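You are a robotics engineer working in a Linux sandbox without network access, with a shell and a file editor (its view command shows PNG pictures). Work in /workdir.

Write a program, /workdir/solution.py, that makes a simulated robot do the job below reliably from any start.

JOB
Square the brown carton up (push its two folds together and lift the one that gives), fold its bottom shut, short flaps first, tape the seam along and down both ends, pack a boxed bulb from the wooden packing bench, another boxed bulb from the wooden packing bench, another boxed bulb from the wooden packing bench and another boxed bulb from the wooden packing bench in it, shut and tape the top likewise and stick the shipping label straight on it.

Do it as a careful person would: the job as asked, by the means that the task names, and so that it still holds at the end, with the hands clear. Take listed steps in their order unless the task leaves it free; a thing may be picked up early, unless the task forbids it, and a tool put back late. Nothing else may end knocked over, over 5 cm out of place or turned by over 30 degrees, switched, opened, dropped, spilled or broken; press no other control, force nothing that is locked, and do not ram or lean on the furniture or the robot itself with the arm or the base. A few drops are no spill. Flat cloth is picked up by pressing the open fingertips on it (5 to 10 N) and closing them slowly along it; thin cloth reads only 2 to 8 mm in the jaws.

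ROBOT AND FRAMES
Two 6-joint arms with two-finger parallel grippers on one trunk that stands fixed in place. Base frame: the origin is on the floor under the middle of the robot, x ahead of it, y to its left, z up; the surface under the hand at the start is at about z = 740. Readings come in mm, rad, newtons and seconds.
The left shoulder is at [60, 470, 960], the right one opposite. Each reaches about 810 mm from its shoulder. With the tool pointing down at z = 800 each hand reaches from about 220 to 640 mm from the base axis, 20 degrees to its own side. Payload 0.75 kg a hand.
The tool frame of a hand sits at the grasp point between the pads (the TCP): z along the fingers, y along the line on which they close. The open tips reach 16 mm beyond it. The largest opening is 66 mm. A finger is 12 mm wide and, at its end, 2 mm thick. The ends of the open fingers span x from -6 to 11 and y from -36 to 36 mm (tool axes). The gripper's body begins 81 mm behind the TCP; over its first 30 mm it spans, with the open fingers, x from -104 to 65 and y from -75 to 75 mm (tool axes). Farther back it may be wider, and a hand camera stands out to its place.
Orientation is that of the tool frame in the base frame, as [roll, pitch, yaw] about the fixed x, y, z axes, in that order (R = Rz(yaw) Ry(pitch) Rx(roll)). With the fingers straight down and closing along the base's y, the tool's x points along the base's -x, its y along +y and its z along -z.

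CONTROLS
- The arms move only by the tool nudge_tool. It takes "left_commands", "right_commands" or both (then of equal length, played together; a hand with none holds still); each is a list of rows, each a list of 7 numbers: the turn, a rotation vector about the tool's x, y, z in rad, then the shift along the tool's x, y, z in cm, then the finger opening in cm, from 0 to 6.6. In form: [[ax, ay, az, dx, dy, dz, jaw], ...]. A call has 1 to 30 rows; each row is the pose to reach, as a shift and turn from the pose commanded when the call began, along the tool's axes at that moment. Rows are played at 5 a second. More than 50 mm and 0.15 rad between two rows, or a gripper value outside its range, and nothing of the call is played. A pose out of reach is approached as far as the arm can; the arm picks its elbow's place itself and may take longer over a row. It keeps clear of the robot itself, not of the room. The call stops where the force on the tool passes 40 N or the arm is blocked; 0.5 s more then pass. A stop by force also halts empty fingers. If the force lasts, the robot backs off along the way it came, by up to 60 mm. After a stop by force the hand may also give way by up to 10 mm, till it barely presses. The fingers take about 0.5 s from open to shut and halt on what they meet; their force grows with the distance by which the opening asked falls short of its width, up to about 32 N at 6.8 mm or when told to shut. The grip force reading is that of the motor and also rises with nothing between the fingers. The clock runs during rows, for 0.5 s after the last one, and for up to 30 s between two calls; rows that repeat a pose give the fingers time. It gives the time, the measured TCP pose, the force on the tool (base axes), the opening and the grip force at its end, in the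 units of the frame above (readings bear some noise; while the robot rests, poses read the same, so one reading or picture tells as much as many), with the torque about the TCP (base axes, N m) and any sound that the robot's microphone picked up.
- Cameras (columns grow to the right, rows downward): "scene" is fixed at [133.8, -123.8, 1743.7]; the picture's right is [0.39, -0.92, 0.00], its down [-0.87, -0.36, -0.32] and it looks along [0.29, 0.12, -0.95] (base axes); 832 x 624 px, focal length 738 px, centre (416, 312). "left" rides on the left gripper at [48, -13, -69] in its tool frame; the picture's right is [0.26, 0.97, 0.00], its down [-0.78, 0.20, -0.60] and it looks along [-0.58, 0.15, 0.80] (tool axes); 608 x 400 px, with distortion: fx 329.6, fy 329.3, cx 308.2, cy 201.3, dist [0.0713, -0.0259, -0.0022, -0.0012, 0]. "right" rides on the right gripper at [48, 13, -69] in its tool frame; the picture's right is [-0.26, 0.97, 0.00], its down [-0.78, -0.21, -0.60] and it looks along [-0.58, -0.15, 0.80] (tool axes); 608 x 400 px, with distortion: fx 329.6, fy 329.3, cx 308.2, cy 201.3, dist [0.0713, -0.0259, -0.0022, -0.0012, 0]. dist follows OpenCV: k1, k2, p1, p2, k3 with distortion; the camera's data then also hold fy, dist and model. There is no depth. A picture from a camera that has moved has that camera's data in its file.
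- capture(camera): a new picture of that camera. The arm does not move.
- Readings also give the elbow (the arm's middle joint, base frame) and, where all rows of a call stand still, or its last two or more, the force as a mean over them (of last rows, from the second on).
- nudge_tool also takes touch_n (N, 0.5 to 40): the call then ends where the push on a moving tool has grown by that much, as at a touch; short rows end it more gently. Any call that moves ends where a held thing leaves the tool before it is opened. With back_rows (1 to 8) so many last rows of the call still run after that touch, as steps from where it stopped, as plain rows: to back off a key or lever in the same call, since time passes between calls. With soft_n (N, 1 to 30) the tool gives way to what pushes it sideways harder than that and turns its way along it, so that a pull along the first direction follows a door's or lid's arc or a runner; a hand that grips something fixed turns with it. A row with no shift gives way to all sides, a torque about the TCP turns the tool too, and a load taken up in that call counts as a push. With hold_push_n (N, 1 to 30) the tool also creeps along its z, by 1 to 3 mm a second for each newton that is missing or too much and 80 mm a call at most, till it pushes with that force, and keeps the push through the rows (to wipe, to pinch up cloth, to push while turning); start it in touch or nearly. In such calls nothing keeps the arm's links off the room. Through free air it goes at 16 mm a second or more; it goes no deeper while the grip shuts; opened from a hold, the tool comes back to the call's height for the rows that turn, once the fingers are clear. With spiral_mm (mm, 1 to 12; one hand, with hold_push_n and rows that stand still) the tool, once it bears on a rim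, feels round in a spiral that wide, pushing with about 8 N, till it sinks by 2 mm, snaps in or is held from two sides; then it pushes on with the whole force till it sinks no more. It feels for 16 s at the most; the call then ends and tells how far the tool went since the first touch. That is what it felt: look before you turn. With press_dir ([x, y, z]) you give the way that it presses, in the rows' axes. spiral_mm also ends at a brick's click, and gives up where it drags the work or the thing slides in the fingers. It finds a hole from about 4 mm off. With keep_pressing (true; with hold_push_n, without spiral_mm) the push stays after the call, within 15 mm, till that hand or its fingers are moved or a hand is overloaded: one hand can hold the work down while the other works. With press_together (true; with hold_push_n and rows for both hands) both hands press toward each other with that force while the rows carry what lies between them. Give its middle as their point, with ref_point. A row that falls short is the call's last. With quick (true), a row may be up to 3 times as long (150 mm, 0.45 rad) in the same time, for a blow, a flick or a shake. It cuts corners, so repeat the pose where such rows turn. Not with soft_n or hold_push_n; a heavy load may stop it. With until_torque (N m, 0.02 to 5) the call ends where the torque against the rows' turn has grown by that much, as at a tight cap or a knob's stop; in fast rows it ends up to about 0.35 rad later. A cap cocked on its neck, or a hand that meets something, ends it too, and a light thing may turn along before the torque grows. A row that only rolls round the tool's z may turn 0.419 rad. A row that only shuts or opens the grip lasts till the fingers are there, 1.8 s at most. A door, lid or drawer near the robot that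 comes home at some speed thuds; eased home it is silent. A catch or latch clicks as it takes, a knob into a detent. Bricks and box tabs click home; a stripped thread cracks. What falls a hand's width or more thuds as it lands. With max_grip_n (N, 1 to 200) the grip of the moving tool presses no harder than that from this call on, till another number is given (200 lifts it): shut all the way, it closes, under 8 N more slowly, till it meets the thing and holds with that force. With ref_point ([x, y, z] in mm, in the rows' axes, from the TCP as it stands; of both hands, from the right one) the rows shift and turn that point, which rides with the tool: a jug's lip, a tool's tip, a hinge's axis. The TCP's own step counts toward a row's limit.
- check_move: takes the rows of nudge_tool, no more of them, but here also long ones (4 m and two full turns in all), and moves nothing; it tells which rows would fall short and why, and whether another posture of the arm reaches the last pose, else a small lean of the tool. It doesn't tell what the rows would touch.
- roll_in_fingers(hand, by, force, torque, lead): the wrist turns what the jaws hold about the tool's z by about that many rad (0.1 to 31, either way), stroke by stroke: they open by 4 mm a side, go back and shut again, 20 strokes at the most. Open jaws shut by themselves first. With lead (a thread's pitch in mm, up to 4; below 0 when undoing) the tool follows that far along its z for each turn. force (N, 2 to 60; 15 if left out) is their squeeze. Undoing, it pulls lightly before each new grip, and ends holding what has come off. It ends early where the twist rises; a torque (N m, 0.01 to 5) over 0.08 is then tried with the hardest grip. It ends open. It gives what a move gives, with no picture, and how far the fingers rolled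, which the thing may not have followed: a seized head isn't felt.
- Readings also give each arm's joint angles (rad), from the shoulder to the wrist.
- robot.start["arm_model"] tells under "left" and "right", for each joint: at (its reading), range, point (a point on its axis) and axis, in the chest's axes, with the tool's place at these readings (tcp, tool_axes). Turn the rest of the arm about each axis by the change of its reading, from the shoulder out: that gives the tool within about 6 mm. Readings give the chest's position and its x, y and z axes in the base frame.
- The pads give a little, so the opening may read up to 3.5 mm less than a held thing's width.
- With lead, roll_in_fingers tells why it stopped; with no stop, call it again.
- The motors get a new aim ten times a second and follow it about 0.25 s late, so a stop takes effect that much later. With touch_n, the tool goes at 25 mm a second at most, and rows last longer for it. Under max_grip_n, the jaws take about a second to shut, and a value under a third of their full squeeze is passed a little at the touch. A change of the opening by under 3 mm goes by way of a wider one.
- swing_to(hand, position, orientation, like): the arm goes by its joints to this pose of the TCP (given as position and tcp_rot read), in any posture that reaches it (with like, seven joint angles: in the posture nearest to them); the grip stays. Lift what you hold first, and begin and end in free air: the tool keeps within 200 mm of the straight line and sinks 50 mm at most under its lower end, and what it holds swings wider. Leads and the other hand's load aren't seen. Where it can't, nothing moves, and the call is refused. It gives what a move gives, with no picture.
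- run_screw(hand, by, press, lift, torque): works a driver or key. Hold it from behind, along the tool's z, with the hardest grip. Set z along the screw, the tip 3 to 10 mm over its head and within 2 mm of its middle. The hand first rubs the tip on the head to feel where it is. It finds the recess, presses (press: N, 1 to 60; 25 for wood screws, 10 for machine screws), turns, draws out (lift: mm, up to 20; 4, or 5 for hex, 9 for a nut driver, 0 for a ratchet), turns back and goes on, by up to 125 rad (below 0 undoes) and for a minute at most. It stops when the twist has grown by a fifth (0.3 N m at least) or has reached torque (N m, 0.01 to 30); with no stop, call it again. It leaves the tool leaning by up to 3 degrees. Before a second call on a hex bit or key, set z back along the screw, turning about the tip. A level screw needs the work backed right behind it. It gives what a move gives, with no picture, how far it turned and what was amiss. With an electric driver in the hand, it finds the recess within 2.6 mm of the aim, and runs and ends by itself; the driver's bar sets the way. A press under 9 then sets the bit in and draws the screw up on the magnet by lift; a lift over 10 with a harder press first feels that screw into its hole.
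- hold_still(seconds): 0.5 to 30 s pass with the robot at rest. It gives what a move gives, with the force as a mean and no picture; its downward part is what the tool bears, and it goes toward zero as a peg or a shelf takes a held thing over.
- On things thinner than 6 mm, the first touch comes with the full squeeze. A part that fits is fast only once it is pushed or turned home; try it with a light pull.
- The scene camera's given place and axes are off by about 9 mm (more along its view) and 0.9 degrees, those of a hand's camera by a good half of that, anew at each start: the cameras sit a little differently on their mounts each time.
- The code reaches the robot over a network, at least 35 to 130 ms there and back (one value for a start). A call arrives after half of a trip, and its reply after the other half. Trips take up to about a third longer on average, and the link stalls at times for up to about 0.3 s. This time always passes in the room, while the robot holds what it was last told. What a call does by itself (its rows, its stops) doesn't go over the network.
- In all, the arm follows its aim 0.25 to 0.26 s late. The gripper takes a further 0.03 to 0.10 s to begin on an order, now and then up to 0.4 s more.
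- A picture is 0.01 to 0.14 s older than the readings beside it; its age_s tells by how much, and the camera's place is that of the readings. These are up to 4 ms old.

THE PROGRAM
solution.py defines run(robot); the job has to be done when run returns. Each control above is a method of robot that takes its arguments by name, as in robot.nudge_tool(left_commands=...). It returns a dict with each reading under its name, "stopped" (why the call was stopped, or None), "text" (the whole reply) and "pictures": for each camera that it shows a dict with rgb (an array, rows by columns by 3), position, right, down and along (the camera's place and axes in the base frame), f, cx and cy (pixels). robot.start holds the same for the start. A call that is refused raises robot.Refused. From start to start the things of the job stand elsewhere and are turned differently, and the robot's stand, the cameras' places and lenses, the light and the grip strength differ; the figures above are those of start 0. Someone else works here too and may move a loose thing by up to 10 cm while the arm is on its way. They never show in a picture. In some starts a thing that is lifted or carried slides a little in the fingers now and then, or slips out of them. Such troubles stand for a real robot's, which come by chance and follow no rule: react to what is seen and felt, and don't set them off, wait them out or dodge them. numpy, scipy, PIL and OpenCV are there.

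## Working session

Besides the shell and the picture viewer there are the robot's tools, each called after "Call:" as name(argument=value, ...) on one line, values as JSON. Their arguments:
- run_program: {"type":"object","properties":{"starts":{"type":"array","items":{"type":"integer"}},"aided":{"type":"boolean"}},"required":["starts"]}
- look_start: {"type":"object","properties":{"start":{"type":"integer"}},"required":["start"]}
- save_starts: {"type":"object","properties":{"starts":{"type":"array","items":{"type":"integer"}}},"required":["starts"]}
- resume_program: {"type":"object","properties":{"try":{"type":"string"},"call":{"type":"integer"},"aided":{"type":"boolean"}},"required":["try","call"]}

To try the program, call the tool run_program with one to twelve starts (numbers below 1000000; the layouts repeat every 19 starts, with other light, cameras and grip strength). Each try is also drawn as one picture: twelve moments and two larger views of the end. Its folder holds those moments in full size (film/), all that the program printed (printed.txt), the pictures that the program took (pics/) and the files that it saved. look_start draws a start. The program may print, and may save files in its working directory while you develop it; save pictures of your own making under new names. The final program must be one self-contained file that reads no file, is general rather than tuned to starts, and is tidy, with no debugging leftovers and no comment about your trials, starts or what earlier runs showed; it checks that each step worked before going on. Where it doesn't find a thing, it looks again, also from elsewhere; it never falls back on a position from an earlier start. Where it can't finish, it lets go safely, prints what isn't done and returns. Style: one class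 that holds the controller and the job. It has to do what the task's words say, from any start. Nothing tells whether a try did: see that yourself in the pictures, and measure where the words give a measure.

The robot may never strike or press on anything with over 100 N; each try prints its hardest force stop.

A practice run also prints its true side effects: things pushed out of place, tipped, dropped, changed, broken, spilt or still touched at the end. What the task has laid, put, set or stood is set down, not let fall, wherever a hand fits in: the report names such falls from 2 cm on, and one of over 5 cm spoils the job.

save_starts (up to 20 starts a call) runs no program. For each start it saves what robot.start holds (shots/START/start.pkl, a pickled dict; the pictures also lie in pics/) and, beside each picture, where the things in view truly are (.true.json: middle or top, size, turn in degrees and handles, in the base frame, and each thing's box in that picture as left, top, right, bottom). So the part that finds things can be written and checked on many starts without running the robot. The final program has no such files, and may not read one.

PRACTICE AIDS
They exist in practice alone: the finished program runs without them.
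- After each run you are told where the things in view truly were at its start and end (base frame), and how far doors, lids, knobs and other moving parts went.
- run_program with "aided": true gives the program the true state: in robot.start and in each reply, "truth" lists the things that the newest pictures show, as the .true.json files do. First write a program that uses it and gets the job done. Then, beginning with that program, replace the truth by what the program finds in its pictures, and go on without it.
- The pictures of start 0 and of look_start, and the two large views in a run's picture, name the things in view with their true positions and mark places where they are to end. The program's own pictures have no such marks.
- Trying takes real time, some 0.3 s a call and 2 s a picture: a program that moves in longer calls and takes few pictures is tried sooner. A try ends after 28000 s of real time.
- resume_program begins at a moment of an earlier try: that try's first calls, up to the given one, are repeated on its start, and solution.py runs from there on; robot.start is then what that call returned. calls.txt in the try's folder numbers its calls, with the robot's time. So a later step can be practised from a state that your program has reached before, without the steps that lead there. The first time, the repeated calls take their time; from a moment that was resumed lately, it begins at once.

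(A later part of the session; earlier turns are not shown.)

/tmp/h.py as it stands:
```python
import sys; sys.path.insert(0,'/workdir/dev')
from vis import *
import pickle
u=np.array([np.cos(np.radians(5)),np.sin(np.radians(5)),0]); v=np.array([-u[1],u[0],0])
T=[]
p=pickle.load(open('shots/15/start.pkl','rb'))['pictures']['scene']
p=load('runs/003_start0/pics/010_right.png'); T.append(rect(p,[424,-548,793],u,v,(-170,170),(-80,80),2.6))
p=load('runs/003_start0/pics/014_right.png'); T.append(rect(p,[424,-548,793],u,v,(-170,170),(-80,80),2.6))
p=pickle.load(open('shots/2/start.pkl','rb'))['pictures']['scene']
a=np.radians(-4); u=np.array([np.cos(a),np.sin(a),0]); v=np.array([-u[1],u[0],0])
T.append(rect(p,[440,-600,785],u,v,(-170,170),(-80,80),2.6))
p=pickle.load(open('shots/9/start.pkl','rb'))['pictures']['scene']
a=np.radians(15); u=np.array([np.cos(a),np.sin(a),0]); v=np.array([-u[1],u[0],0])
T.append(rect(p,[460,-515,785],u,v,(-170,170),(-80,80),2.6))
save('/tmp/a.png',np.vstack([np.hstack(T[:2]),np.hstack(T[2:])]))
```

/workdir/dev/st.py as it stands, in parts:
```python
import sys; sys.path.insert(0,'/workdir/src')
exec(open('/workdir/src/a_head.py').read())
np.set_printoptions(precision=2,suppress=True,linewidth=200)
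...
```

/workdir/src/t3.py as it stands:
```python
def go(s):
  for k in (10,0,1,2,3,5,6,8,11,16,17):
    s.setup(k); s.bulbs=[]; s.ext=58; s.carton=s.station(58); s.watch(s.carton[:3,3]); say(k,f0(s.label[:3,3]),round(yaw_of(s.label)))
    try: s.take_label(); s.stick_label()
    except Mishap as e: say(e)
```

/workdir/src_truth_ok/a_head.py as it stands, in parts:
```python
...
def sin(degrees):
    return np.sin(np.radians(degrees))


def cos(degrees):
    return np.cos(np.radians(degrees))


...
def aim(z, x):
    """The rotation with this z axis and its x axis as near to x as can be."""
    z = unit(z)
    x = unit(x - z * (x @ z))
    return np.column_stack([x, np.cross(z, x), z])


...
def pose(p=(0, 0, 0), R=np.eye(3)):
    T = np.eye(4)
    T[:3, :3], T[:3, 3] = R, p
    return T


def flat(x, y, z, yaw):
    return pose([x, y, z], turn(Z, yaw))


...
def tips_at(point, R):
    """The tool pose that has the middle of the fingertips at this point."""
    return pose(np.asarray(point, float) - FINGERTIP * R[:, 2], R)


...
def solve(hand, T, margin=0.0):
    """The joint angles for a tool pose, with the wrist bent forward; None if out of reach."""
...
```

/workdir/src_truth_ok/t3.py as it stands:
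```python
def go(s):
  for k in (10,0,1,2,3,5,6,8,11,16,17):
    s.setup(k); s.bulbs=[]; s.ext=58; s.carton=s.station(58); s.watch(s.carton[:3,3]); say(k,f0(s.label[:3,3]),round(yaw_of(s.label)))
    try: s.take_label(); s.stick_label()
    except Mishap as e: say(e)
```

```bash
cd /workdir/src; cat h.py t1.py; cat ../dev/mock.py
```

```text
# ======================= development harness =======================
import pickle, os, sys, traceback
np.set_printoptions(precision=2,suppress=True,linewidth=200)
MOCK=os.getcwd().startswith('/tmp/mock')
_log=sys.stdout if MOCK else open('log.txt','w')
def say(*a): print(*a,file=_log,flush=True)
def f0(v): return '['+' '.join(str(int(round(float(x)))) for x in v)+']'
def hand_points(j):
    P=[]
    for z in (16,0,-25,-50,-80):
        for s in (1,-1):
            for x in (-6,min(6+(16-z)*.34,30)): P.append([x,s*(j/2+2+min((16-z)*.42,25)),z])
    P+=[[x,y,z] for x in (-35,35) for y in (-75,-35,0,35,75) for z in (-81,-105)]
    P+=[[x,y,z] for x in (-104,-70) for y in (-25,25) for z in (-95,-135)]+[[65,y,z] for y in (-30,30) for z in (-69,-120)]
    P+=[[35*cos(a),35*sin(a),z] for a in range(0,360,60) for z in (-150,-200,-235)]
    return np.array(P)
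def boxdist(T,half,P):
    d=np.abs(place(inverse(T),P))-half
    return (np.linalg.norm(np.maximum(d,0),axis=1)+np.minimum(d.max(1),0)).min()
class Dev(Packer):
    QUIET=False; WATCH=('brown carton','shipping label'); AIDED=False
    def __init__(s,robot):
        super().__init__(robot); s.truth={}; s.shown={}; s.states={}; s.tr=[]; s.note(robot.start); s.calls=0
    def keep(s,name=None):
        s.states[round(s.reply['time'],1)]=pickle.dumps({k:v for k,v in s.__dict__.items() if k not in('robot','reply','states','shown','tr','shots') and not k.startswith('_') and not callable(v)})
        pickle.dump(s.states,open('states.pkl','wb'))
    def resume(s,name):
        S=pickle.load(open(f'/workdir/runs/{name}/states.pkl','rb')); s.states={k:v for k,v in S.items() if k<=s.reply['time']+.05}
        s.__dict__.update(pickle.loads(s.states[max(s.states)])); s.note(s.reply)
        if MOCK: s.robot.T=dict(s.sent); s.robot.q={h:solve(h,s.sent[h]) for h in HANDS}; s.reply=s.robot.reply()
    def note(s,r):
        s.tr=r.get('truth',[])
        for t in s.tr:
            if t['name']!='boxed bulb': s.truth[t['name'].replace('brown carton ','')]=t
    def show(s):
        o=[]
        for t in s.tr:
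            n=t['name'].replace('brown carton ','')
            if 'now' in t: o.append(f"{''.join(w[0] for w in n.split())}={t['now']:.0f}")
            elif n in s.WATCH: o.append(f"{n.split()[-1]}{f0(t['centre'])}y{t['yaw']:.0f}t{t['tilt']}")
        key=lambda x:x.split('=')[0].split('[')[0]; o=[x.replace('=-0','=0') for x in sorted(o)]
        new=[x for x in o if s.shown.get(key(x))!=x and key(x) not in('rw','bw')]; s.shown.update({key(x):x for x in o})
        if new and not MOCK: say('   T:',' '.join(new))
    def obstacles(s):
        e=getattr(s,'near_edge',240)
        o={'plat':(pose([0,0,800]),[160,420,90])}
        if hasattr(s,'label'):
            o['feeder']=(s.label@pose([14,0,-38]),[72,60,38]); o['leaflet']=(pose([e+305+50+5,-190+s.dy,873],turn(Y,19.7)),[5,210,143])
            fn=[f.name for f in traceback.extract_stack()]
            if 'swing' in fn or 'square' in fn or 'carry' in fn:
                for k,b in enumerate(s.bulbs): o[f'bulb{k}']=(b,BULB)
                if s.load['right'] is None: o['roll']=(s.gun@pose([-101,60,0]),[50,50,29]); o['handle']=(s.gun@pose([-231,34,0]),[64,11,14])
            if ('swing' in fn or 'take_gun' in fn or 'put_gun_back' in fn) and hasattr(s,'carton'): o['carton']=(s.carton,[82,122,getattr(s,'ext',136)])
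        return o
    def play(s,steps,**kw):
        for h in steps[0]:
            for i,st in enumerate(steps):
                if solve(h,st[h][0]) is None: say('UNREACHABLE',h,i,len(steps),f0(st[h][0][:3,3]),st[h][0][:3,2],'wrist',np.linalg.norm(place(st[h][0],-200*Z)-[60,470*SIDE[h],960]).round()); break
        if MOCK:
            o=[]
            for h in steps[0]:
                Q=np.array([solve(h,st[h][0]) for st in steps if solve(h,st[h][0]) is not None]).reshape(-1,6)
                if len(Q) and (np.abs(np.diff(Q,axis=0)).max(initial=0)>.5 or (Q-JOINT_LOW).min()<.06 or (JOINT_HIGH-Q).min()<.06 or Q[:,4].min()<.15 or Q[:,2].min()<.45): o.append(f'{h} joints {Q.min(0)} {Q.max(0)}')
                P=np.vstack([place(st[h][0],hand_points(st[h][2] if st[h][2] is not None else s.jaw[h])) for st in steps])
                if s.load[h] is not None: P=np.vstack([P]+[place(st[h][0]@inverse(s.held),GUNP) for st in steps])
                for n,(T,half) in s.obstacles().items():
                    d=boxdist(T,np.array(half),P)
                    if d<10: o.append(f'{h} {n} {d:.0f}')
            if len(steps[0])==2 or True:
                d=min(np.linalg.norm(place(st.get('left',s.target['left'])[0],hand_points(66))[:,None]-place(st.get('right',s.target['right'])[0],hand_points(66)),axis=2).min() for st in steps)
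                if d<35: o.append(f'hands {d:.0f}')
            if o: say('  !',s.where(),'; '.join(o))
        return super().play(steps,**kw)
    def where(s):
        st=[f for f in traceback.extract_stack() if f.name not in('play','follow','move','together','send','swing','where','note_state','grip','<module>','run','_run_code')]
        return f'{st[-1].name}:{st[-1].lineno}' if st else ''
    def send(s,rows,options):
        ok=super().send(rows,options); L=s.reply; s.note(L)
        if not MOCK and not (s.QUIET and ok):
            say(f"t{L['time']:.1f} {s.where()} "+' | '.join(f"{h[0]} {f0(s.tool(h)[:3,3])} e{f0(s.tool(h)[:3,3]-s.aimed(h)[:3,3])} F{f0(L[h+'_ft_force'])} j{L[h+'_opening']}" for h in rows[0]))
            s.show()
        if L['stopped']: say('   STOP',L['stopped'][:120])
        for l in L['text'].split('\n'):
            if l and l!=L["stopped"] and not l.startswith(('left_','right_','time','chest','left joints allow','right joints allow','stops so far')): say('   >>',l[:200])
        s.keep(); return ok
    def cap(s,c='scene'):
        r=s.robot.capture(camera=c); s.note(r); s.show(); return r['pictures'][c]
    def true_carton(s,caps=('scene',)):
        if MOCK: return s.carton
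        W={}
        for c in caps:
            s.cap(c); W.update({t['name']:t for t in s.tr if t['name'].endswith(' wall')})
        obs=np.array([t[k] for t in W.values() for k in ('centre','pivot') if k in t]); C=s.carton
        M=np.array([[x,y,0] for x in (-80,0,80) for y in (-120,0,120) if x or y],float)
        mk=lambda x:pose(C[:3,3]+[x[0],x[1],0],turn(Z,x[2])@C[:3,:3])
        f=lambda x:np.linalg.norm(obs[:,None]-place(mk(x),M),axis=2).min(1)
        r=min((least_squares(f,[a,b,0]) for a in (-40,0,40) for b in (-40,0,40)),key=lambda r:r.cost+1e-3*np.abs(r.x).sum())
        if len(caps)>1: say('   carton',f0(mk(r.x)[:3,3]),round(yaw_of(mk(r.x)),1),'moved',r.x.round(1),'z',obs[:,2].mean().round(1),'res',f(r.x).max().round(1),list(n.split()[2] for n in W))
        s.res=f(r.x).max(); return mk(r.x)
    def ok(s):
        if not MOCK and (s.res>25 or abs(s.truth['left wall']['now']-90)>12): raise Mishap('carton not as expected')
    def find_carton(s,*a,hands=HANDS):
        s.watch(s.carton[:3,3],hands); s.carton=s.true_carton(('scene',*hands))
    def note_state(s):
        if not MOCK: say('  ',s.where(),' | '.join(f"{h[0]} e{f0(s.tool(h)[:3,3]-s.aimed(h)[:3,3])} F{f0(s.reply[h+'_ft_force'])} j{s.opening(h)}" for h in HANDS)); s.cap()
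    def view(s,h,eye,target): s.swing({h:viewpoint(h,np.array(eye,float),np.array(target,float))},OPEN); return s.cap(h)
    def setup(s,k,off=None):
        L={}; exec(open('/workdir/dev/layouts.py').read().replace("__name__=='__main__'","0"),L); o,b=L['things'](k)
        lw=o.get('left wall',o.get('back wall')); yaw=np.degrees(np.arctan2(-lw['axis'][1],-lw['axis'][0]))
        s.blank=flat(*lw['centre'][:2],740,yaw)@pose([0,-120 if 'left wall' in o else 80,0]); s.bench=740
        s.bulbs=[flat(*t['centre'],t['yaw']) for t in b]; t=o['shipping label']; s.label=flat(*t['centre'],t['yaw']+90)
        dx,dy=SHIFT.get(k,(0,0)); s.near_edge=240+dx; s.left_end=330+dy; s.dy=dy
        s.gun=flat(424+dx,-548+dy,769,5)@pose([142,-51,0])
        if off: s.offset={h:np.array(v)/1e3 for h,v in zip(HANDS,off)}
        for h in HANDS: s.synchronise(h)
    def true_gun(s):
        t=s.truth['red tape gun']; T=s.tool('right')
        mk=lambda x:pose(x[3:],turn(X,x[2])@turn(Z,x[1])@gun_grasp(x[0])[:3,:3])
        def f(x):
            G=T@inverse(mk(x))
            return np.r_[place(G,[-142,51,0])-t['centre'],place(G,HANDLE)-t['handles'][0],np.degrees(np.arccos(G[2,2]))-t['tilt'],x[2]*.3,(x[4]-33)*.2]
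        r=least_squares(f,[70,0,0,-220,34,0])
        return mk(r.x),r.x
    def measure_gun(s):
        if MOCK: return
        s.cap(); s.held,x=s.true_gun(); say('   gun in hand',x)
    def check(s,top=0):
        if MOCK: return
        B=s.true_carton(); H,x=s.true_gun(); G=inverse(B)@s.tool('right')@inverse(H)
        say('   c',f0(place(inverse(s.carton),B[:3,3])),round(yaw_of(B)-yaw_of(s.carton),1),'roller',f0(G[:3,3]),'hang,pry,twist',f0(x[:3]),'at',f0(H[:3,3]),'lean',round(np.degrees(np.arctan2(-G[2,0],-G[1,0]))))
        if top and G[2,3]<62: raise Mishap('roller not on top')
SHIFT={10:(0,100),1:(50,-50),5:(50,50),14:(50,50),8:(50,65),13:(50,37),3:(50,50),11:(50,50),2:(30,-50),16:(30,-30),17:(30,-30),12:(30,20),9:(30,20)}
GUNP=np.array([[-101+53*cos(a),60.5+53*sin(a),z] for a in range(0,360,30) for z in (-28,28)]+[[x,y,z] for x in (11,-60) for y in (-11,11) for z in (-28,28)])
HANDLE=np.array([-236,34,0])
def run(robot):
    s=Dev(robot)
    try: go(s)
    except Mishap as e: say('ABORT',e); say(traceback.format_exc()[-600:]); print('ABORT',e)
RESUME='069_start10'; UNTIL='label'
def go(s):
    k=int(os.environ.get('K',10)); s.QUIET=True
    def aside():
        s.watch(np.array([400,0,760.]))
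        for c in (*HANDS,'scene'): s.cap(c)
        for i in np.argsort([-b[1,3] for b in s.bulbs]): s.set_aside(i)
        s.watch(s.blank[:3,3])
        for c in (*HANDS,'scene'): s.cap(c)
    def tape(): s.hold_flaps(); s.ext=58; s.carton=s.true_carton(); s.take_gun(); s.settle_gun(); s.run_tape(); s.put_gun_back()
    def label(): s.take_label(); s.stick_label()
    def press(): s.press_flaps(); s.ext=100
    def roll2(): s.roll_carton(136,58); s.ext=136
    def roll3(): s.roll_carton(136,58); s.carton=s.work_spot(58)
    def pack(i):
        e,sd=((-1,1),(-1,-1),(1,1),(1,-1))[i]; s.pack_bulb(i,e,sd); s.bulbs[i]=pose()
    steps=dict(aside=aside,square=s.square,tip=lambda:s.roll_carton(136,136),near1=lambda:s.crease_flap(-1),far1=lambda:s.crease_flap(1),press1=press,
        shift1=lambda:s.shift_carton(s.station(136)),tape1=tape,back=lambda:s.shift_carton(s.work_spot(136)),roll2=roll2,roll3=roll3,spread=s.spread_flaps,
        **{f'pack{i}':(lambda i=i:pack(i)) for i in range(4)},near2=lambda:s.crease_flap(-1),far2=lambda:s.crease_flap(1),press2=press,shift2=lambda:s.shift_carton(s.station(58)),tape2=tape,label=label)
    if RESUME and not MOCK: s.resume(RESUME)
    else: s.setup(k,None if MOCK else ([14,3,1,-45,-2,-21],[-10,0,0,19,9,-3])); s.step='aside'
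    for n in list(steps)[list(steps).index(s.step):]:
        s.step=n; s.keep(); say('==',n,round(s.reply['time'],1)); steps[n]()
        if n!='aside': s.find_carton(); s.ok()
        if n==UNTIL and not MOCK: break
    s.step=(list(steps)+['end'])[list(steps).index(n)+1]; s.keep()
# kinematic stand-in: python3 mock.py [start | run:time]
import sys,pickle,os,json,copy,numpy as np
from scipy.spatial.transform import Rotation as Rot
L={}; exec(open('/workdir/dev/lib.py').read().replace("_log=open(","_log=None and open("),L); pose,ik,fk=L['pose'],L['ik'],L['fk']
class Mock:
    class Refused(Exception): pass
    def __init__(s,st,truth):
        s.start=st; st['truth']=s.truth=truth; s.t=st['time']; s.n=0
        s.T={h:pose(st[h+'_position'],Rot.from_euler('xyz',st[h+'_tcp_rot']).as_matrix()) for h in('left','right')}
        s.q={h:np.delete(st[h+'_joint angles'],2) for h in s.T}; s.j={h:st[h+'_opening'] for h in s.T}
    def reply(s,text='',pic=None):
        r={'stopped':None,'text':text,'time':s.t,'truth':s.truth,'pictures':{pic:dict(PICS[pic])} if pic else {}}; s.n+=1
        for h,T in s.T.items():
            r.update({h+'_position':list(T[:3,3]),h+'_tcp_rot':list(Rot.from_matrix(T[:3,:3]).as_euler('xyz')),h+'_ft_force':[0,0,0],h+'_moment':[0,0,0],h+'_opening':s.j[h],h+'_gripper_force':0,h+'_joint angles':list(np.insert(s.q[h],2,0))})
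        return r
    def nudge_tool(s,left_commands=None,right_commands=None,**kw):
        text=''; json.dumps([left_commands,right_commands,kw])
        assert not(left_commands and right_commands) or len(left_commands)==len(right_commands)
        for h,rows in (('left',left_commands),('right',right_commands)):
            if not rows: continue
            assert len(rows)<=30; T0=s.T[h]
            for i,r in enumerate(rows):
                T=T0@pose(np.array(r[3:6])*10,Rot.from_rotvec(r[:3]).as_matrix()); D=L['inv'](s.T[h])@T
                assert np.linalg.norm(D[:3,3])<=50 and np.linalg.norm(L['rotvec'](D[:3,:3]))<=.15 and 0<=r[6]<=6.6,(h,i,D,r)
                qs=ik(h,T); q=min(qs,key=lambda q:np.abs(q-s.q[h]).max()) if qs else None
                if q is None or np.abs(q-s.q[h]).max()>.9: print('MOCK',h,'out of reach',i,T[:3,3].round(),s.q[h].round(2),q); text=h+' hand out of reach'; break
                s.T[h]=T; s.q[h]=q; s.lim=kw.get('max_grip_n',getattr(s,'lim',200)); s.j[h]=max(r[6]*10,47.7*(s.lim==8 and h=='left'))
        s.t+=.2*len(left_commands or right_commands)+.6
        return s.reply(text)
    def swing_to(s,hand,position,orientation,like=None):
        T=pose(position,Rot.from_euler('xyz',orientation).as_matrix()); ref=np.delete(like,2) if like is not None else s.q[hand]
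        s.q[hand]=min(ik(hand,T),key=lambda q:np.abs(q-ref).sum()); s.T[hand]=T; s.t+=3; return s.reply()
    def capture(s,camera): return s.reply(pic=camera)
    def hold_still(s,seconds): s.t+=seconds; return s.reply()
a=sys.argv[1] if len(sys.argv)>1 else '10'
k=a if a.isdigit() else '10'
st=pickle.load(open(f'/workdir/shots/{k}/start.pkl','rb')); PICS=st['pictures']
truth=json.load(open(f'/workdir/shots/{k}/pics/000_scene.true.json'))['things']
if '@' in a: st['time']=float(a[1:])
if ':' in a:
    import glob
    run,t=a.split(':'); rec=pickle.load(open(glob.glob(f'/workdir/runs/{run}_*/rec.pkl')[0],'rb'))
    r=[x for x in (y[1] for y in rec) if x['time']<=float(t)+.1][-1]; st=dict(r,pictures=PICS); truth=r.get('truth',[])
os.makedirs('/tmp/mock',exist_ok=True); os.chdir('/tmp/mock')
G={'__name__':'s'}; exec(compile(open('/workdir/solution.py').read(),'solution.py','exec'),G)
m=Mock(st,truth); G['run'](m); print('mock done',m.n,'calls',round(m.t-st['time']),'s')
```

```bash
cd /workdir; cat dev/layouts.py; ls dev; python3 dev/layouts.py | cut -c1-260
```

```text
import pickle, json, glob, numpy as np, cv2
def things(k):
    out={}; bulbs=[]
    for f in glob.glob(f'/workdir/shots/{k}/pics/*.true.json'):
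        T=json.load(open(f)); T=T if isinstance(T,list) else T.get('things',T)
        for t in T:
            if t['name']=='boxed bulb':
                if all(b['centre']!=t['centre'] for b in bulbs): bulbs.append(t)
            else: out[t['name'].replace('brown carton ','')]=t
    return out,bulbs
if __name__=='__main__':
    S=.3; W,H=int(1300*S),int(620*S); im=np.full((H*5,W*4,3),255,'u1')
    for k in range(19):
        o,b=things(k); t0=im[(k//4)*H:(k//4+1)*H,(k%4)*W:(k%4+1)*W]
        def px(p): return np.int32(np.stack([(500-p[...,1])*S,(820-p[...,0])*S],-1))
        def box(c,sz,yaw,col):
            a=np.radians(yaw); u=np.array([np.cos(a),np.sin(a)]); v=np.array([-u[1],u[0]])
            P=np.array([np.array(c[:2])+u*i*sz[0]/2+v*j*sz[1]/2 for i,j in((1,1),(1,-1),(-1,-1),(-1,1))]); cv2.polylines(t0,[px(P)],True,col,1,cv2.LINE_AA)
        for y in range(-800,501,100): cv2.line(t0,tuple(px(np.array([200,y]))),tuple(px(np.array([820,y]))),(225,225,225) if y else (150,150,150))
        for x in range(200,801,100): cv2.line(t0,tuple(px(np.array([x,-800]))),tuple(px(np.array([x,500]))),(225,225,225))
        lw=o.get('left wall',o.get('back wall')); yaw=np.degrees(np.arctan2(-lw['axis'][1],-lw['axis'][0]))-90
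        u=np.array([np.cos(np.radians(yaw)),np.sin(np.radians(yaw))]); c=np.array(lw['centre'][:2])+(120 if 'left wall' in o else -80)*u
        box(c,(400,272),yaw,(0,90,160))
        for t in b: box(t['centre'],t['size'],t['yaw'],(0,160,0))
        for n,col in(('label feeder',(90,0,0)),('carton leaflet',(0,0,0)),('red tape gun',(0,0,255)),('shipping label',(200,100,0))):
            if n in o: box(o[n]['centre'],o[n]['size'],o[n]['yaw'],col)
        cv2.putText(t0,str(k),(3,14),0,.5,(0,0,0))
        g=o.get('red tape gun',{}); print(k,'carton',c.round(),round(yaw),'leaf',o.get('carton leaflet',{}).get('centre'),o.get('carton leaflet',{}).get('yaw'),'gun',g.get('centre'),g.get('yaw'),'feeder',o.get('label feeder',{}).get('centre'),o.get('label feeder',{}).get('yaw'),len(b))
    cv2.imwrite('/tmp/m.png',im)
b.sh
e1.py
e10.py
e11.py
e2.py
e3.py
e4.py
e5.py
e6.py
e7.py
e8.py
e9.py
fitarm.py
fitcam.py
fitkp.py
fitmodel.py
kin.py
layouts.py
lib.py
m.py
mock.py
mont.py
st.py
st2.py
st3.py
vis.py
0 carton [ 390. -220.] -90 leaf [642.0, -190.0, 873.0] -90.0 gun None None feeder [601.0, 115.0, 777.0] -90.0 4
1 carton [ 447. -308.] -88 leaf [692.0, -240.0, 873.0] -90.0 gun None None feeder None None 4
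2 carton [ 403. -310.] -100 leaf None None gun None None feeder [634.0, 73.0, 777.0] -104.0 4
3 carton [ 425. -177.] -97 leaf None None gun None None feeder [688.0, 197.0, 777.0] -77.0 4
4 carton [ 390. -220.] -90 leaf [642.0, -190.0, 873.0] -90.0 gun None None feeder None None 4
5 carton [ 406. -176.] -107 leaf [692.0, -140.0, 873.0] -90.0 gun None None feeder None None 4
6 carton [ 385. -278.] -84 leaf None None gun None None feeder None None 4
7 carton [ 373. -204.] -103 leaf [647.0, -188.0, 873.0] -90.0 gun None None feeder None None 4
8 carton [ 396. -188.] -82 leaf [694.0, -125.0, 873.0] -90.0 gun None None feeder None None 4
9 carton [ 422. -183.] -78 leaf None None gun None None feeder [615.0, 141.0, 777.0] -89.0 4
10 carton [ 390. -120.] -90 leaf None None gun None None feeder [601.0, 215.0, 777.0] -90.0 4
11 carton [ 387. -199.] -74 leaf None None gun None None feeder [671.0, 212.0, 777.0] -98.0 4
12 carton [ 383. -236.] -74 leaf None None gun None None feeder [655.0, 134.0, 777.0] -91.0 4
13 carton [ 404. -196.] -80 leaf [692.0, -153.0, 873.0] -92.0 gun None None feeder None None 4
14 carton [ 440. -170.] -90 leaf None None gun None None feeder [651.0, 165.0, 777.0] -90.0 4
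15 carton [ 390. -220.] -90 leaf None None gun None None feeder [601.0, 115.0, 777.0] -90.0 4
16 carton [ 430. -307.] -80 leaf None None gun None None feeder [655.0, 109.0, 777.0] -67.0 4
17 carton [ 390. -273.] -99 leaf None None gun None None feeder None None 4
18 carton [ 390. -220.] -90 leaf None None gun None None feeder [601.0, 115.0, 777.0] -90.0 4
```

```bash
cd /workdir; cat dev/fitcam.py; echo ------; cat dev/fitmodel.py; echo -----; cat dev/m.py
```

```text
exec(open('/workdir/dev/fitarm.py').read().replace("__name__=='__main__'","0"))
from scipy.ndimage import map_coordinates
def rect(c,yaw,x0,x1,y0,y1,z,step=6):
    C=np.array([[x0,y0,0],[x1,y0,0],[x1,y1,0],[x0,y1,0]])@turn(Z,yaw).T+[c[0],c[1],z]; P=[];Tn=[]
    for a,b in zip(C,np.roll(C,-1,0)):
        n=int(np.linalg.norm(b-a)/step); P+=[a+(b-a)*(k+.5)/n for k in range(n)]; Tn+=[unit(b-a)]*n
    return np.array(P),np.array(Tn)
def model(things):
    M=[]
    for t in things:
        if t['name']=='boxed bulb': M.append(rect(t['centre'],t['yaw'],-44,44,-24,24,788))
        if t['name']=='shipping label': M.append(rect(t['centre'],t['yaw'],-38,38,-57,57,815))
        if t['name']=='brown carton left wall': pass
        if t['name']=='brown carton back wall':
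            yaw=[x for x in things if x['name']=='brown carton inside'][0]['yaw']+90
            M.append(rect(t['centre'],yaw,-136,136,-121,281,749,10))
    return np.vstack([m[0] for m in M]),np.vstack([m[1] for m in M])
def proj(C,K,P):
    p=at(inv(C),P); return p[:,:2]/np.maximum(p[:,2:],1)*[K[0,0],K[1,1]]+K[:2,2]
def fit(img,pic,P,Tn):
    K=np.array([[pic['f'],0,pic['cx']],[0,pic.get('fy',pic['f']),pic['cy']],[0,0,1]])
    if 'dist' in pic: img=cv2.undistort(img,K,np.array(pic['dist']))
    R=np.column_stack([pic['right'],pic['down'],pic['along']]); U,_,V=np.linalg.svd(R); C=pose(pic['position'],U@V)
    g=cv2.GaussianBlur(img.astype(np.float32),(0,0),1.0); dark=cv2.dilate((g.max(2)<55).astype(np.uint8),np.ones((7,7)))>0
    gx=cv2.Sobel(g,cv2.CV_32F,1,0)/8; gy=cv2.Sobel(g,cv2.CV_32F,0,1)/8; gx[dark]=0; gy[dark]=0
    H,W=dark.shape
    def strength(u,n):
        i=np.clip(np.round(u[...,1]).astype(int),0,H-1); j=np.clip(np.round(u[...,0]).astype(int),0,W-1)
        ok=(u[...,0]>2)&(u[...,0]<W-3)&(u[...,1]>2)&(u[...,1]<H-3)
        return np.linalg.norm(gx[i,j]*n[...,:1]+gy[i,j]*n[...,1:],axis=-1)*ok
    def normals(C):
        u=proj(C,K,P); d=proj(C,K,P+Tn)-u; d/=np.linalg.norm(d,axis=1)[:,None]+1e-9; return u,d[:,::-1]*[1,-1]
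    bestv=(-1,)
    for rz in np.arange(-7,7.1,1):
        u,n=normals(C@pose(R=turn(Z,rz))); m=(u[:,0]>-40)&(u[:,0]<W+40)&(u[:,1]>-40)&(u[:,1]<H+40); u,n=u[m][::2],n[m][::2]
        S=np.stack(np.meshgrid(np.arange(-40,41,2),np.arange(-40,41,2)),-1).reshape(-1,1,2)
        sc=np.minimum(strength(u+S,n[None]),12).sum(1); k=sc.argmax()
        if sc[k]>bestv[0]: bestv=(sc[k],rz,S[k,0])
    x=np.r_[bestv[2][1]/K[0,0],-bestv[2][0]/K[0,0],rad(bestv[1]),0,0,0]
    mk=lambda x:C@pose(x[3:],Rot.from_rotvec(x[:3]).as_matrix())
    for w in (8,6,4,3,2):
        u,n=normals(mk(x)); o=np.arange(-w,w+.1,.5)
        s=strength(u[:,None]+o[None,:,None]*n[:,None],np.repeat(n[:,None],len(o),1)); m=s.max(1)>4
        wgt=np.maximum(s-s.max(1,keepdims=True)*.75,0); tg=u+((wgt*o).sum(1)/(wgt.sum(1)+1e-9))[:,None]*n
        f=lambda x:np.r_[((proj(mk(x),K,P[m])-tg[m])*n[m]).sum(1),x[3:]/15]
        r=least_squares(f,x,loss='cauchy',f_scale=max(w/4,.7),x_scale=[.01]*3+[3]*3); x=r.x
    cov=np.linalg.inv(r.jac.T@r.jac)
    for p in proj(C,K,P): cv2.circle(img,tuple(int(v) for v in np.clip(p,-9,999)),1,(255,0,0),-1)
    for p in proj(mk(x),K,P): cv2.circle(img,tuple(int(v) for v in np.clip(p,-9,999)),1,(0,255,0),-1)
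    return C,mk(x),(np.abs(r.fun)<1).sum(),np.sqrt(np.diag(cov)),img
if __name__=='__main__':
  RES={}; ims=[]
  for st in (0,10,3):
    P,Tn=model(json.load(open(f'/workdir/shots/{st}/pics/000_scene.true.json'))['things'])
    for h in HANDS:
        fs=sorted(glob.glob(f'/workdir/runs/050_start{st}/pics/*_{h}.png'))[1:]; RES[st,h]=[]
        for f,D in zip(fs,DATA[st,h]):
            img=cv2.imread(f); C,C2,n,sd,img=fit(img,D[6]['pictures'][h],P,Tn); Tm=D[5]
            T2=C2@inv(C)@Tm; RES[st,h].append((D[4],Tm,T2,n,sd,D[0]))
            if st==0: print(st,h,n,'dp',(T2[:3,3]-Tm[:3,3]).round(0),'rot tool',np.degrees(rotvec(Tm[:3,:3].T@T2[:3,:3])).round(1),'sd',sd[3:].round(1)); ims.append(cv2.resize(img,None,fx=.5,fy=.5,interpolation=cv2.INTER_AREA))
  pickle.dump(RES,open('/tmp/res.pkl','wb'))
  cv2.imwrite('/tmp/m.png',np.vstack([np.hstack(ims[i:i+4]) for i in (0,4,14,18)]))
------
exec(open('/workdir/dev/fitcam.py').read().replace("__name__=='__main__'","0").replace("return C,mk(x),(np.abs(r.fun)<1).sum(),np.sqrt(np.diag(cov)),img","k=np.abs(r.fun[:-3])<1.5; return C,mk(x),K,P[m][k],tg[m][k],n[m][k]"))
if not os.path.exists('/tmp/edges.pkl'):
    E={}
    for st in (0,10,3):
        P,Tn=model(json.load(open(f'/workdir/shots/{st}/pics/000_scene.true.json'))['things'])
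        for h in HANDS:
            fs=sorted(glob.glob(f'/workdir/runs/050_start{st}/pics/*_{h}.png'))[1:]
            E[st,h]=[fit(cv2.imread(f),D[6]['pictures'][h],P,Tn) for f,D in zip(fs,DATA[st,h])]
    pickle.dump(E,open('/tmp/edges.pkl','wb'))
E=pickle.load(open('/tmp/edges.pkl','rb'))
def true(h,D,x):
    q=D[4]; g=D[3]@[1,1,1.]
    return fk(h,q+x[:6]+x[12:18]*g+x[18:24]*np.tanh(g/.01)+x[24:30]*np.tanh(D[0]/.01))[0]
SC=np.r_[[.03]*6,[.01]*3,[4]*3,[.05]*6,[.02]*6,[.02]*6]
for (st,h),Es in E.items():
    Ds=DATA[st,h]
    for name,use in (('off',range(12)),):
        use=list(use)
        def f(y,split=False):
            x=np.zeros(30); x[use]=y*SC[use]; o=[]
            for D,(C,C2,K,P,tg,n) in zip(Ds,Es):
                Ct=true(h,D,x)@inv(D[5])@C@pose(x[9:12],Rot.from_rotvec(x[6:9]).as_matrix())
                o.append(((proj(Ct,K,P)-tg)*n).sum(1))
            return o if split else np.r_[np.concatenate(o)*.3,y]
        r=least_squares(f,np.zeros(len(use)),loss='soft_l1',f_scale=1); x=np.zeros(30); x[use]=r.x*SC[use]
        print(st,h,name,'med px',np.array([np.sqrt((o**2).mean()) for o in f(r.x,True)]).round(1))
        if name in('off',): print('     off',(x[:6]*1000).round(),'cam',(x[6:9]*1000).round(),x[9:12].round(),'flex',(x[12:18]*1000).round(),'lg',(x[18:24]*1000).round(),'dir',(x[24:]*1000).round())
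-----
#!/usr/bin/env python3
import sys,glob,os
from PIL import Image, ImageDraw
# m.py run cols scale crop|- ids... (ids: number, 'all', 'scene', 'left', 'right', or a file name in the run)
run,cols,sc,crop=sys.argv[1],int(sys.argv[2]),float(sys.argv[3]),sys.argv[4]
d=sorted(glob.glob(f'/workdir/runs/{run}_*'))[0] if run!='last' else sorted(glob.glob('/workdir/runs/*'))[-1]
if os.path.exists('/tmp/m.png'): os.remove('/tmp/m.png')
fs=[]
for i in sys.argv[5:]:
    if i.isdigit(): fs+=glob.glob(f'{d}/pics/{int(i):03d}_*.png')
    elif i=='all': fs+=sorted(glob.glob(f'{d}/pics/*.png'))
    elif i in('scene','left','right'): fs+=sorted(glob.glob(f'{d}/pics/*{i}.png'))
    else: fs+=sorted(glob.glob(f'{d}/{i}'))
ims=[]
for f in fs:
    im=Image.open(f).convert('RGB')
    if f.endswith(('_left.png','_right.png')): im=im.rotate(180)
    elif crop!='-': im=im.crop(tuple(int(x) for x in crop.split(',')))
    im=im.resize((int(im.width*sc),int(im.height*sc)),Image.LANCZOS)
    ImageDraw.Draw(im).text((3,3),f.split('/')[-1],fill=(255,255,0)); ims.append(im)
w=max(i.width for i in ims); h=max(i.height for i in ims)
W=Image.new('RGB',(w*min(cols,len(ims)),h*((len(ims)+cols-1)//cols)))
for j,im in enumerate(ims): W.paste(im,((j%cols)*w,(j//cols)*h))
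W.save('/tmp/m.png'); print(W.size)
```

View /tmp/m.png

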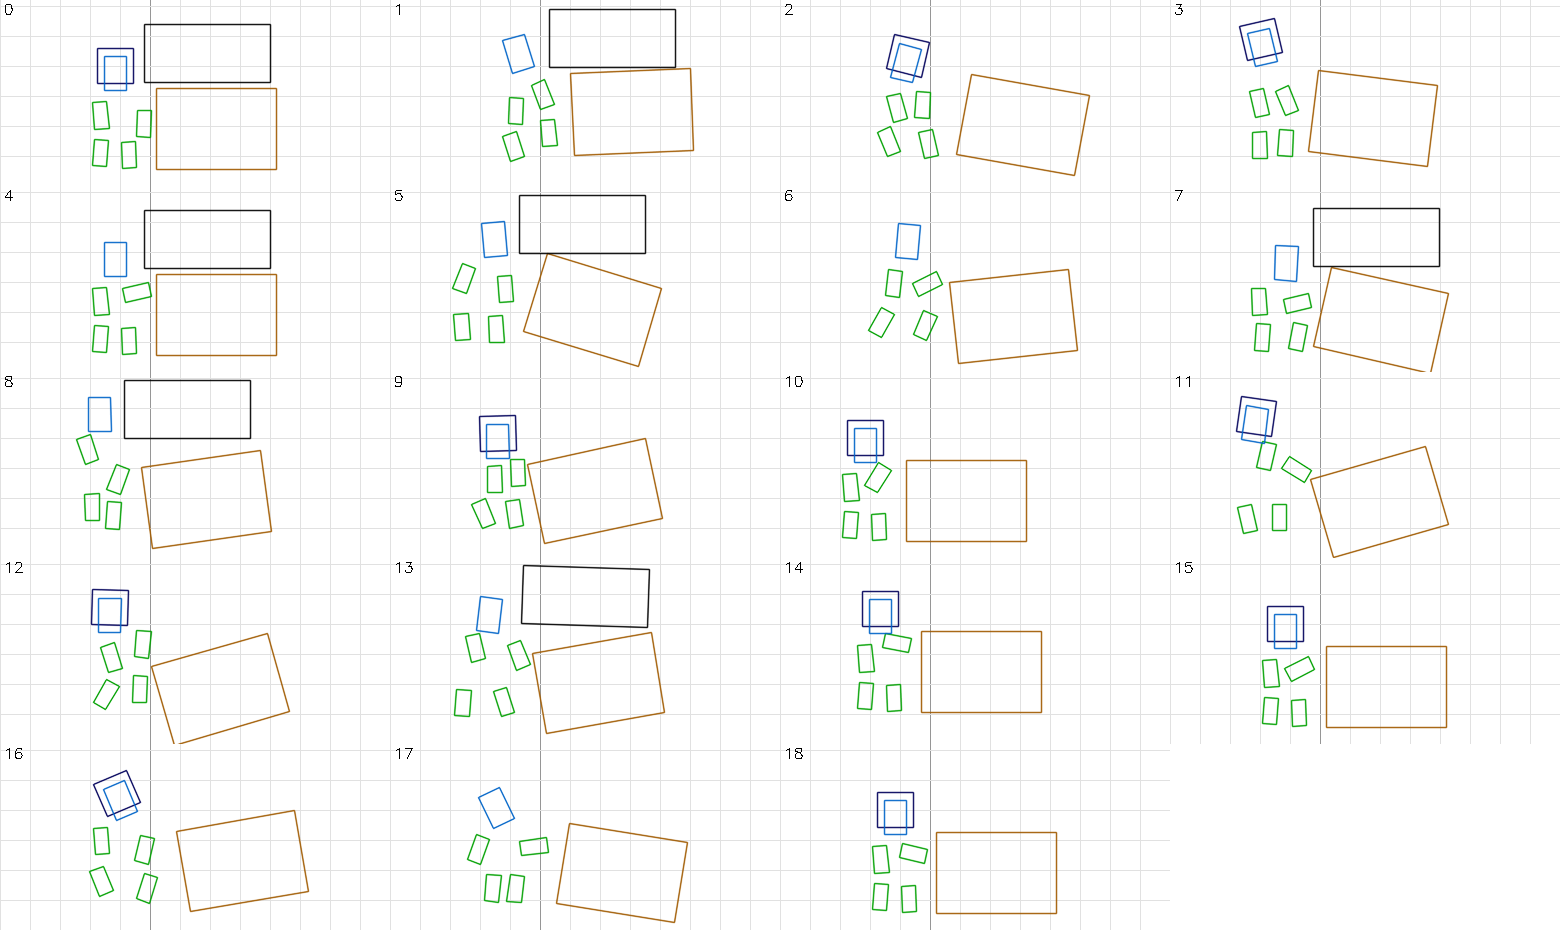

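```bash
cd /workdir/src; cat > /tmp/r1.py <<'E'
exec(open('/workdir/src/a_head.py').read())
np.set_printoptions(precision=2,suppress=True,linewidth=200)
L={}; exec(open('/workdir/dev/layouts.py').read().replace("__name__=='__main__'","0"),L)
for k in (10,0,1,2,3,5,7,9,11,12,14,16,17):
    o,b=L['things'](k)
    lw=o.get('left wall',o.get('back wall')); yaw=np.degrees(np.arctan2(-lw['axis'][1],-lw['axis'][0]))
    B=flat(*lw['centre'][:2],740,yaw)@pose([0,-120 if 'left wall' in o else 80,0])
    out=[]
    for x in (X,-X):
        R=aim([0,-sin(42),-cos(42)],x); out.append(solve('left',B@tips_at([0,203,1],R)))
    R=aim([0,sin(12),-cos(12)],-X)
    print(k,B[:2,3].round(),round(yaw),*out,solve('right',B@tips_at([0,-203,1],R)))
E
python3 /tmp/r1.py; grep -n "sin(42)\|42" ../dev/e*.py t2.py t3.py | head -5
```

```text
10 [ 390. -120.] 0 [0.63 0.71 1.83 1.4  0.58 2.55] [ 0.63  0.71  1.83  1.4   0.58 -0.59] [ 0.3   0.45  2.12  0.4   0.54 -0.04]
0 [ 390. -220.] 0 [0.8  0.85 1.51 1.2  0.52 2.95] [ 0.8   0.85  1.51  1.2   0.52 -0.2 ] [ 0.01  0.42  2.19  0.39  0.57 -0.33]
1 [ 447. -308.] 2 [ 0.86  1.15  0.86  0.75  0.66 -2.74] [0.86 1.15 0.86 0.75 0.66 0.41] [-0.21  0.57  1.87  0.29  0.78 -0.47]
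2 [ 403. -310.] -10 None None [-0.27  0.38  2.26  0.41  0.55 -0.44]
3 [ 425. -177.] -7 [0.64 0.94 1.32 1.   0.77 2.94] [ 0.64  0.94  1.32  1.    0.77 -0.21] [ 0.14  0.43  2.16  0.41  0.53 -0.08]
5 [ 406. -176.] -17 [0.61 1.05 1.07 0.88 0.97 2.96] [ 0.61  1.05  1.07  0.88  0.97 -0.18] [0.2  0.33 2.37 0.52 0.38 0.02]
7 [ 373. -204.] -13 [0.71 0.95 1.29 0.99 0.78 2.94] [ 0.71  0.95  1.29  0.99  0.78 -0.2 ] [ 0.09  0.3   2.45  0.56  0.38 -0.21]
9 [ 422. -183.] 12 [0.83 0.74 1.76 1.61 0.35 2.68] [ 0.83  0.74  1.76  1.61  0.35 -0.46] [ 0.11  0.59  1.82  0.3   0.77 -0.32]
11 [ 387. -199.] 16 [0.97 0.7  1.85 2.07 0.24 2.39] [ 0.97  0.7   1.85  2.07  0.24 -0.75] [ 0.08  0.55  1.91  0.3   0.75 -0.43]
12 [ 383. -236.] 16 [1.03 0.76 1.71 1.84 0.18 2.68] [ 1.03  0.76  1.71  1.84  0.18 -0.47] [-0.01  0.54  1.93  0.29  0.76 -0.52]
14 [ 440. -170.] 0 [0.66 0.86 1.49 1.14 0.62 2.89] [ 0.66  0.86  1.49  1.14  0.62 -0.25] [ 0.14  0.52  1.97  0.35  0.65 -0.14]
16 [ 430. -307.] 10 [ 0.95  1.01  1.16  0.81  0.41 -2.68] [0.95 1.01 1.16 0.81 0.41 0.47] [-0.2   0.6   1.81  0.27  0.83 -0.56]
17 [ 390. -273.] -9 [ 0.8   1.09  0.99  0.87  0.78 -3.05] [0.8  1.09 0.99 0.87 0.78 0.09] [-0.16  0.36  2.32  0.44  0.51 -0.4 ]
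../dev/e5.py:4:    RL=aim([0,-np.tan(rad(42)),-1],-X)
```

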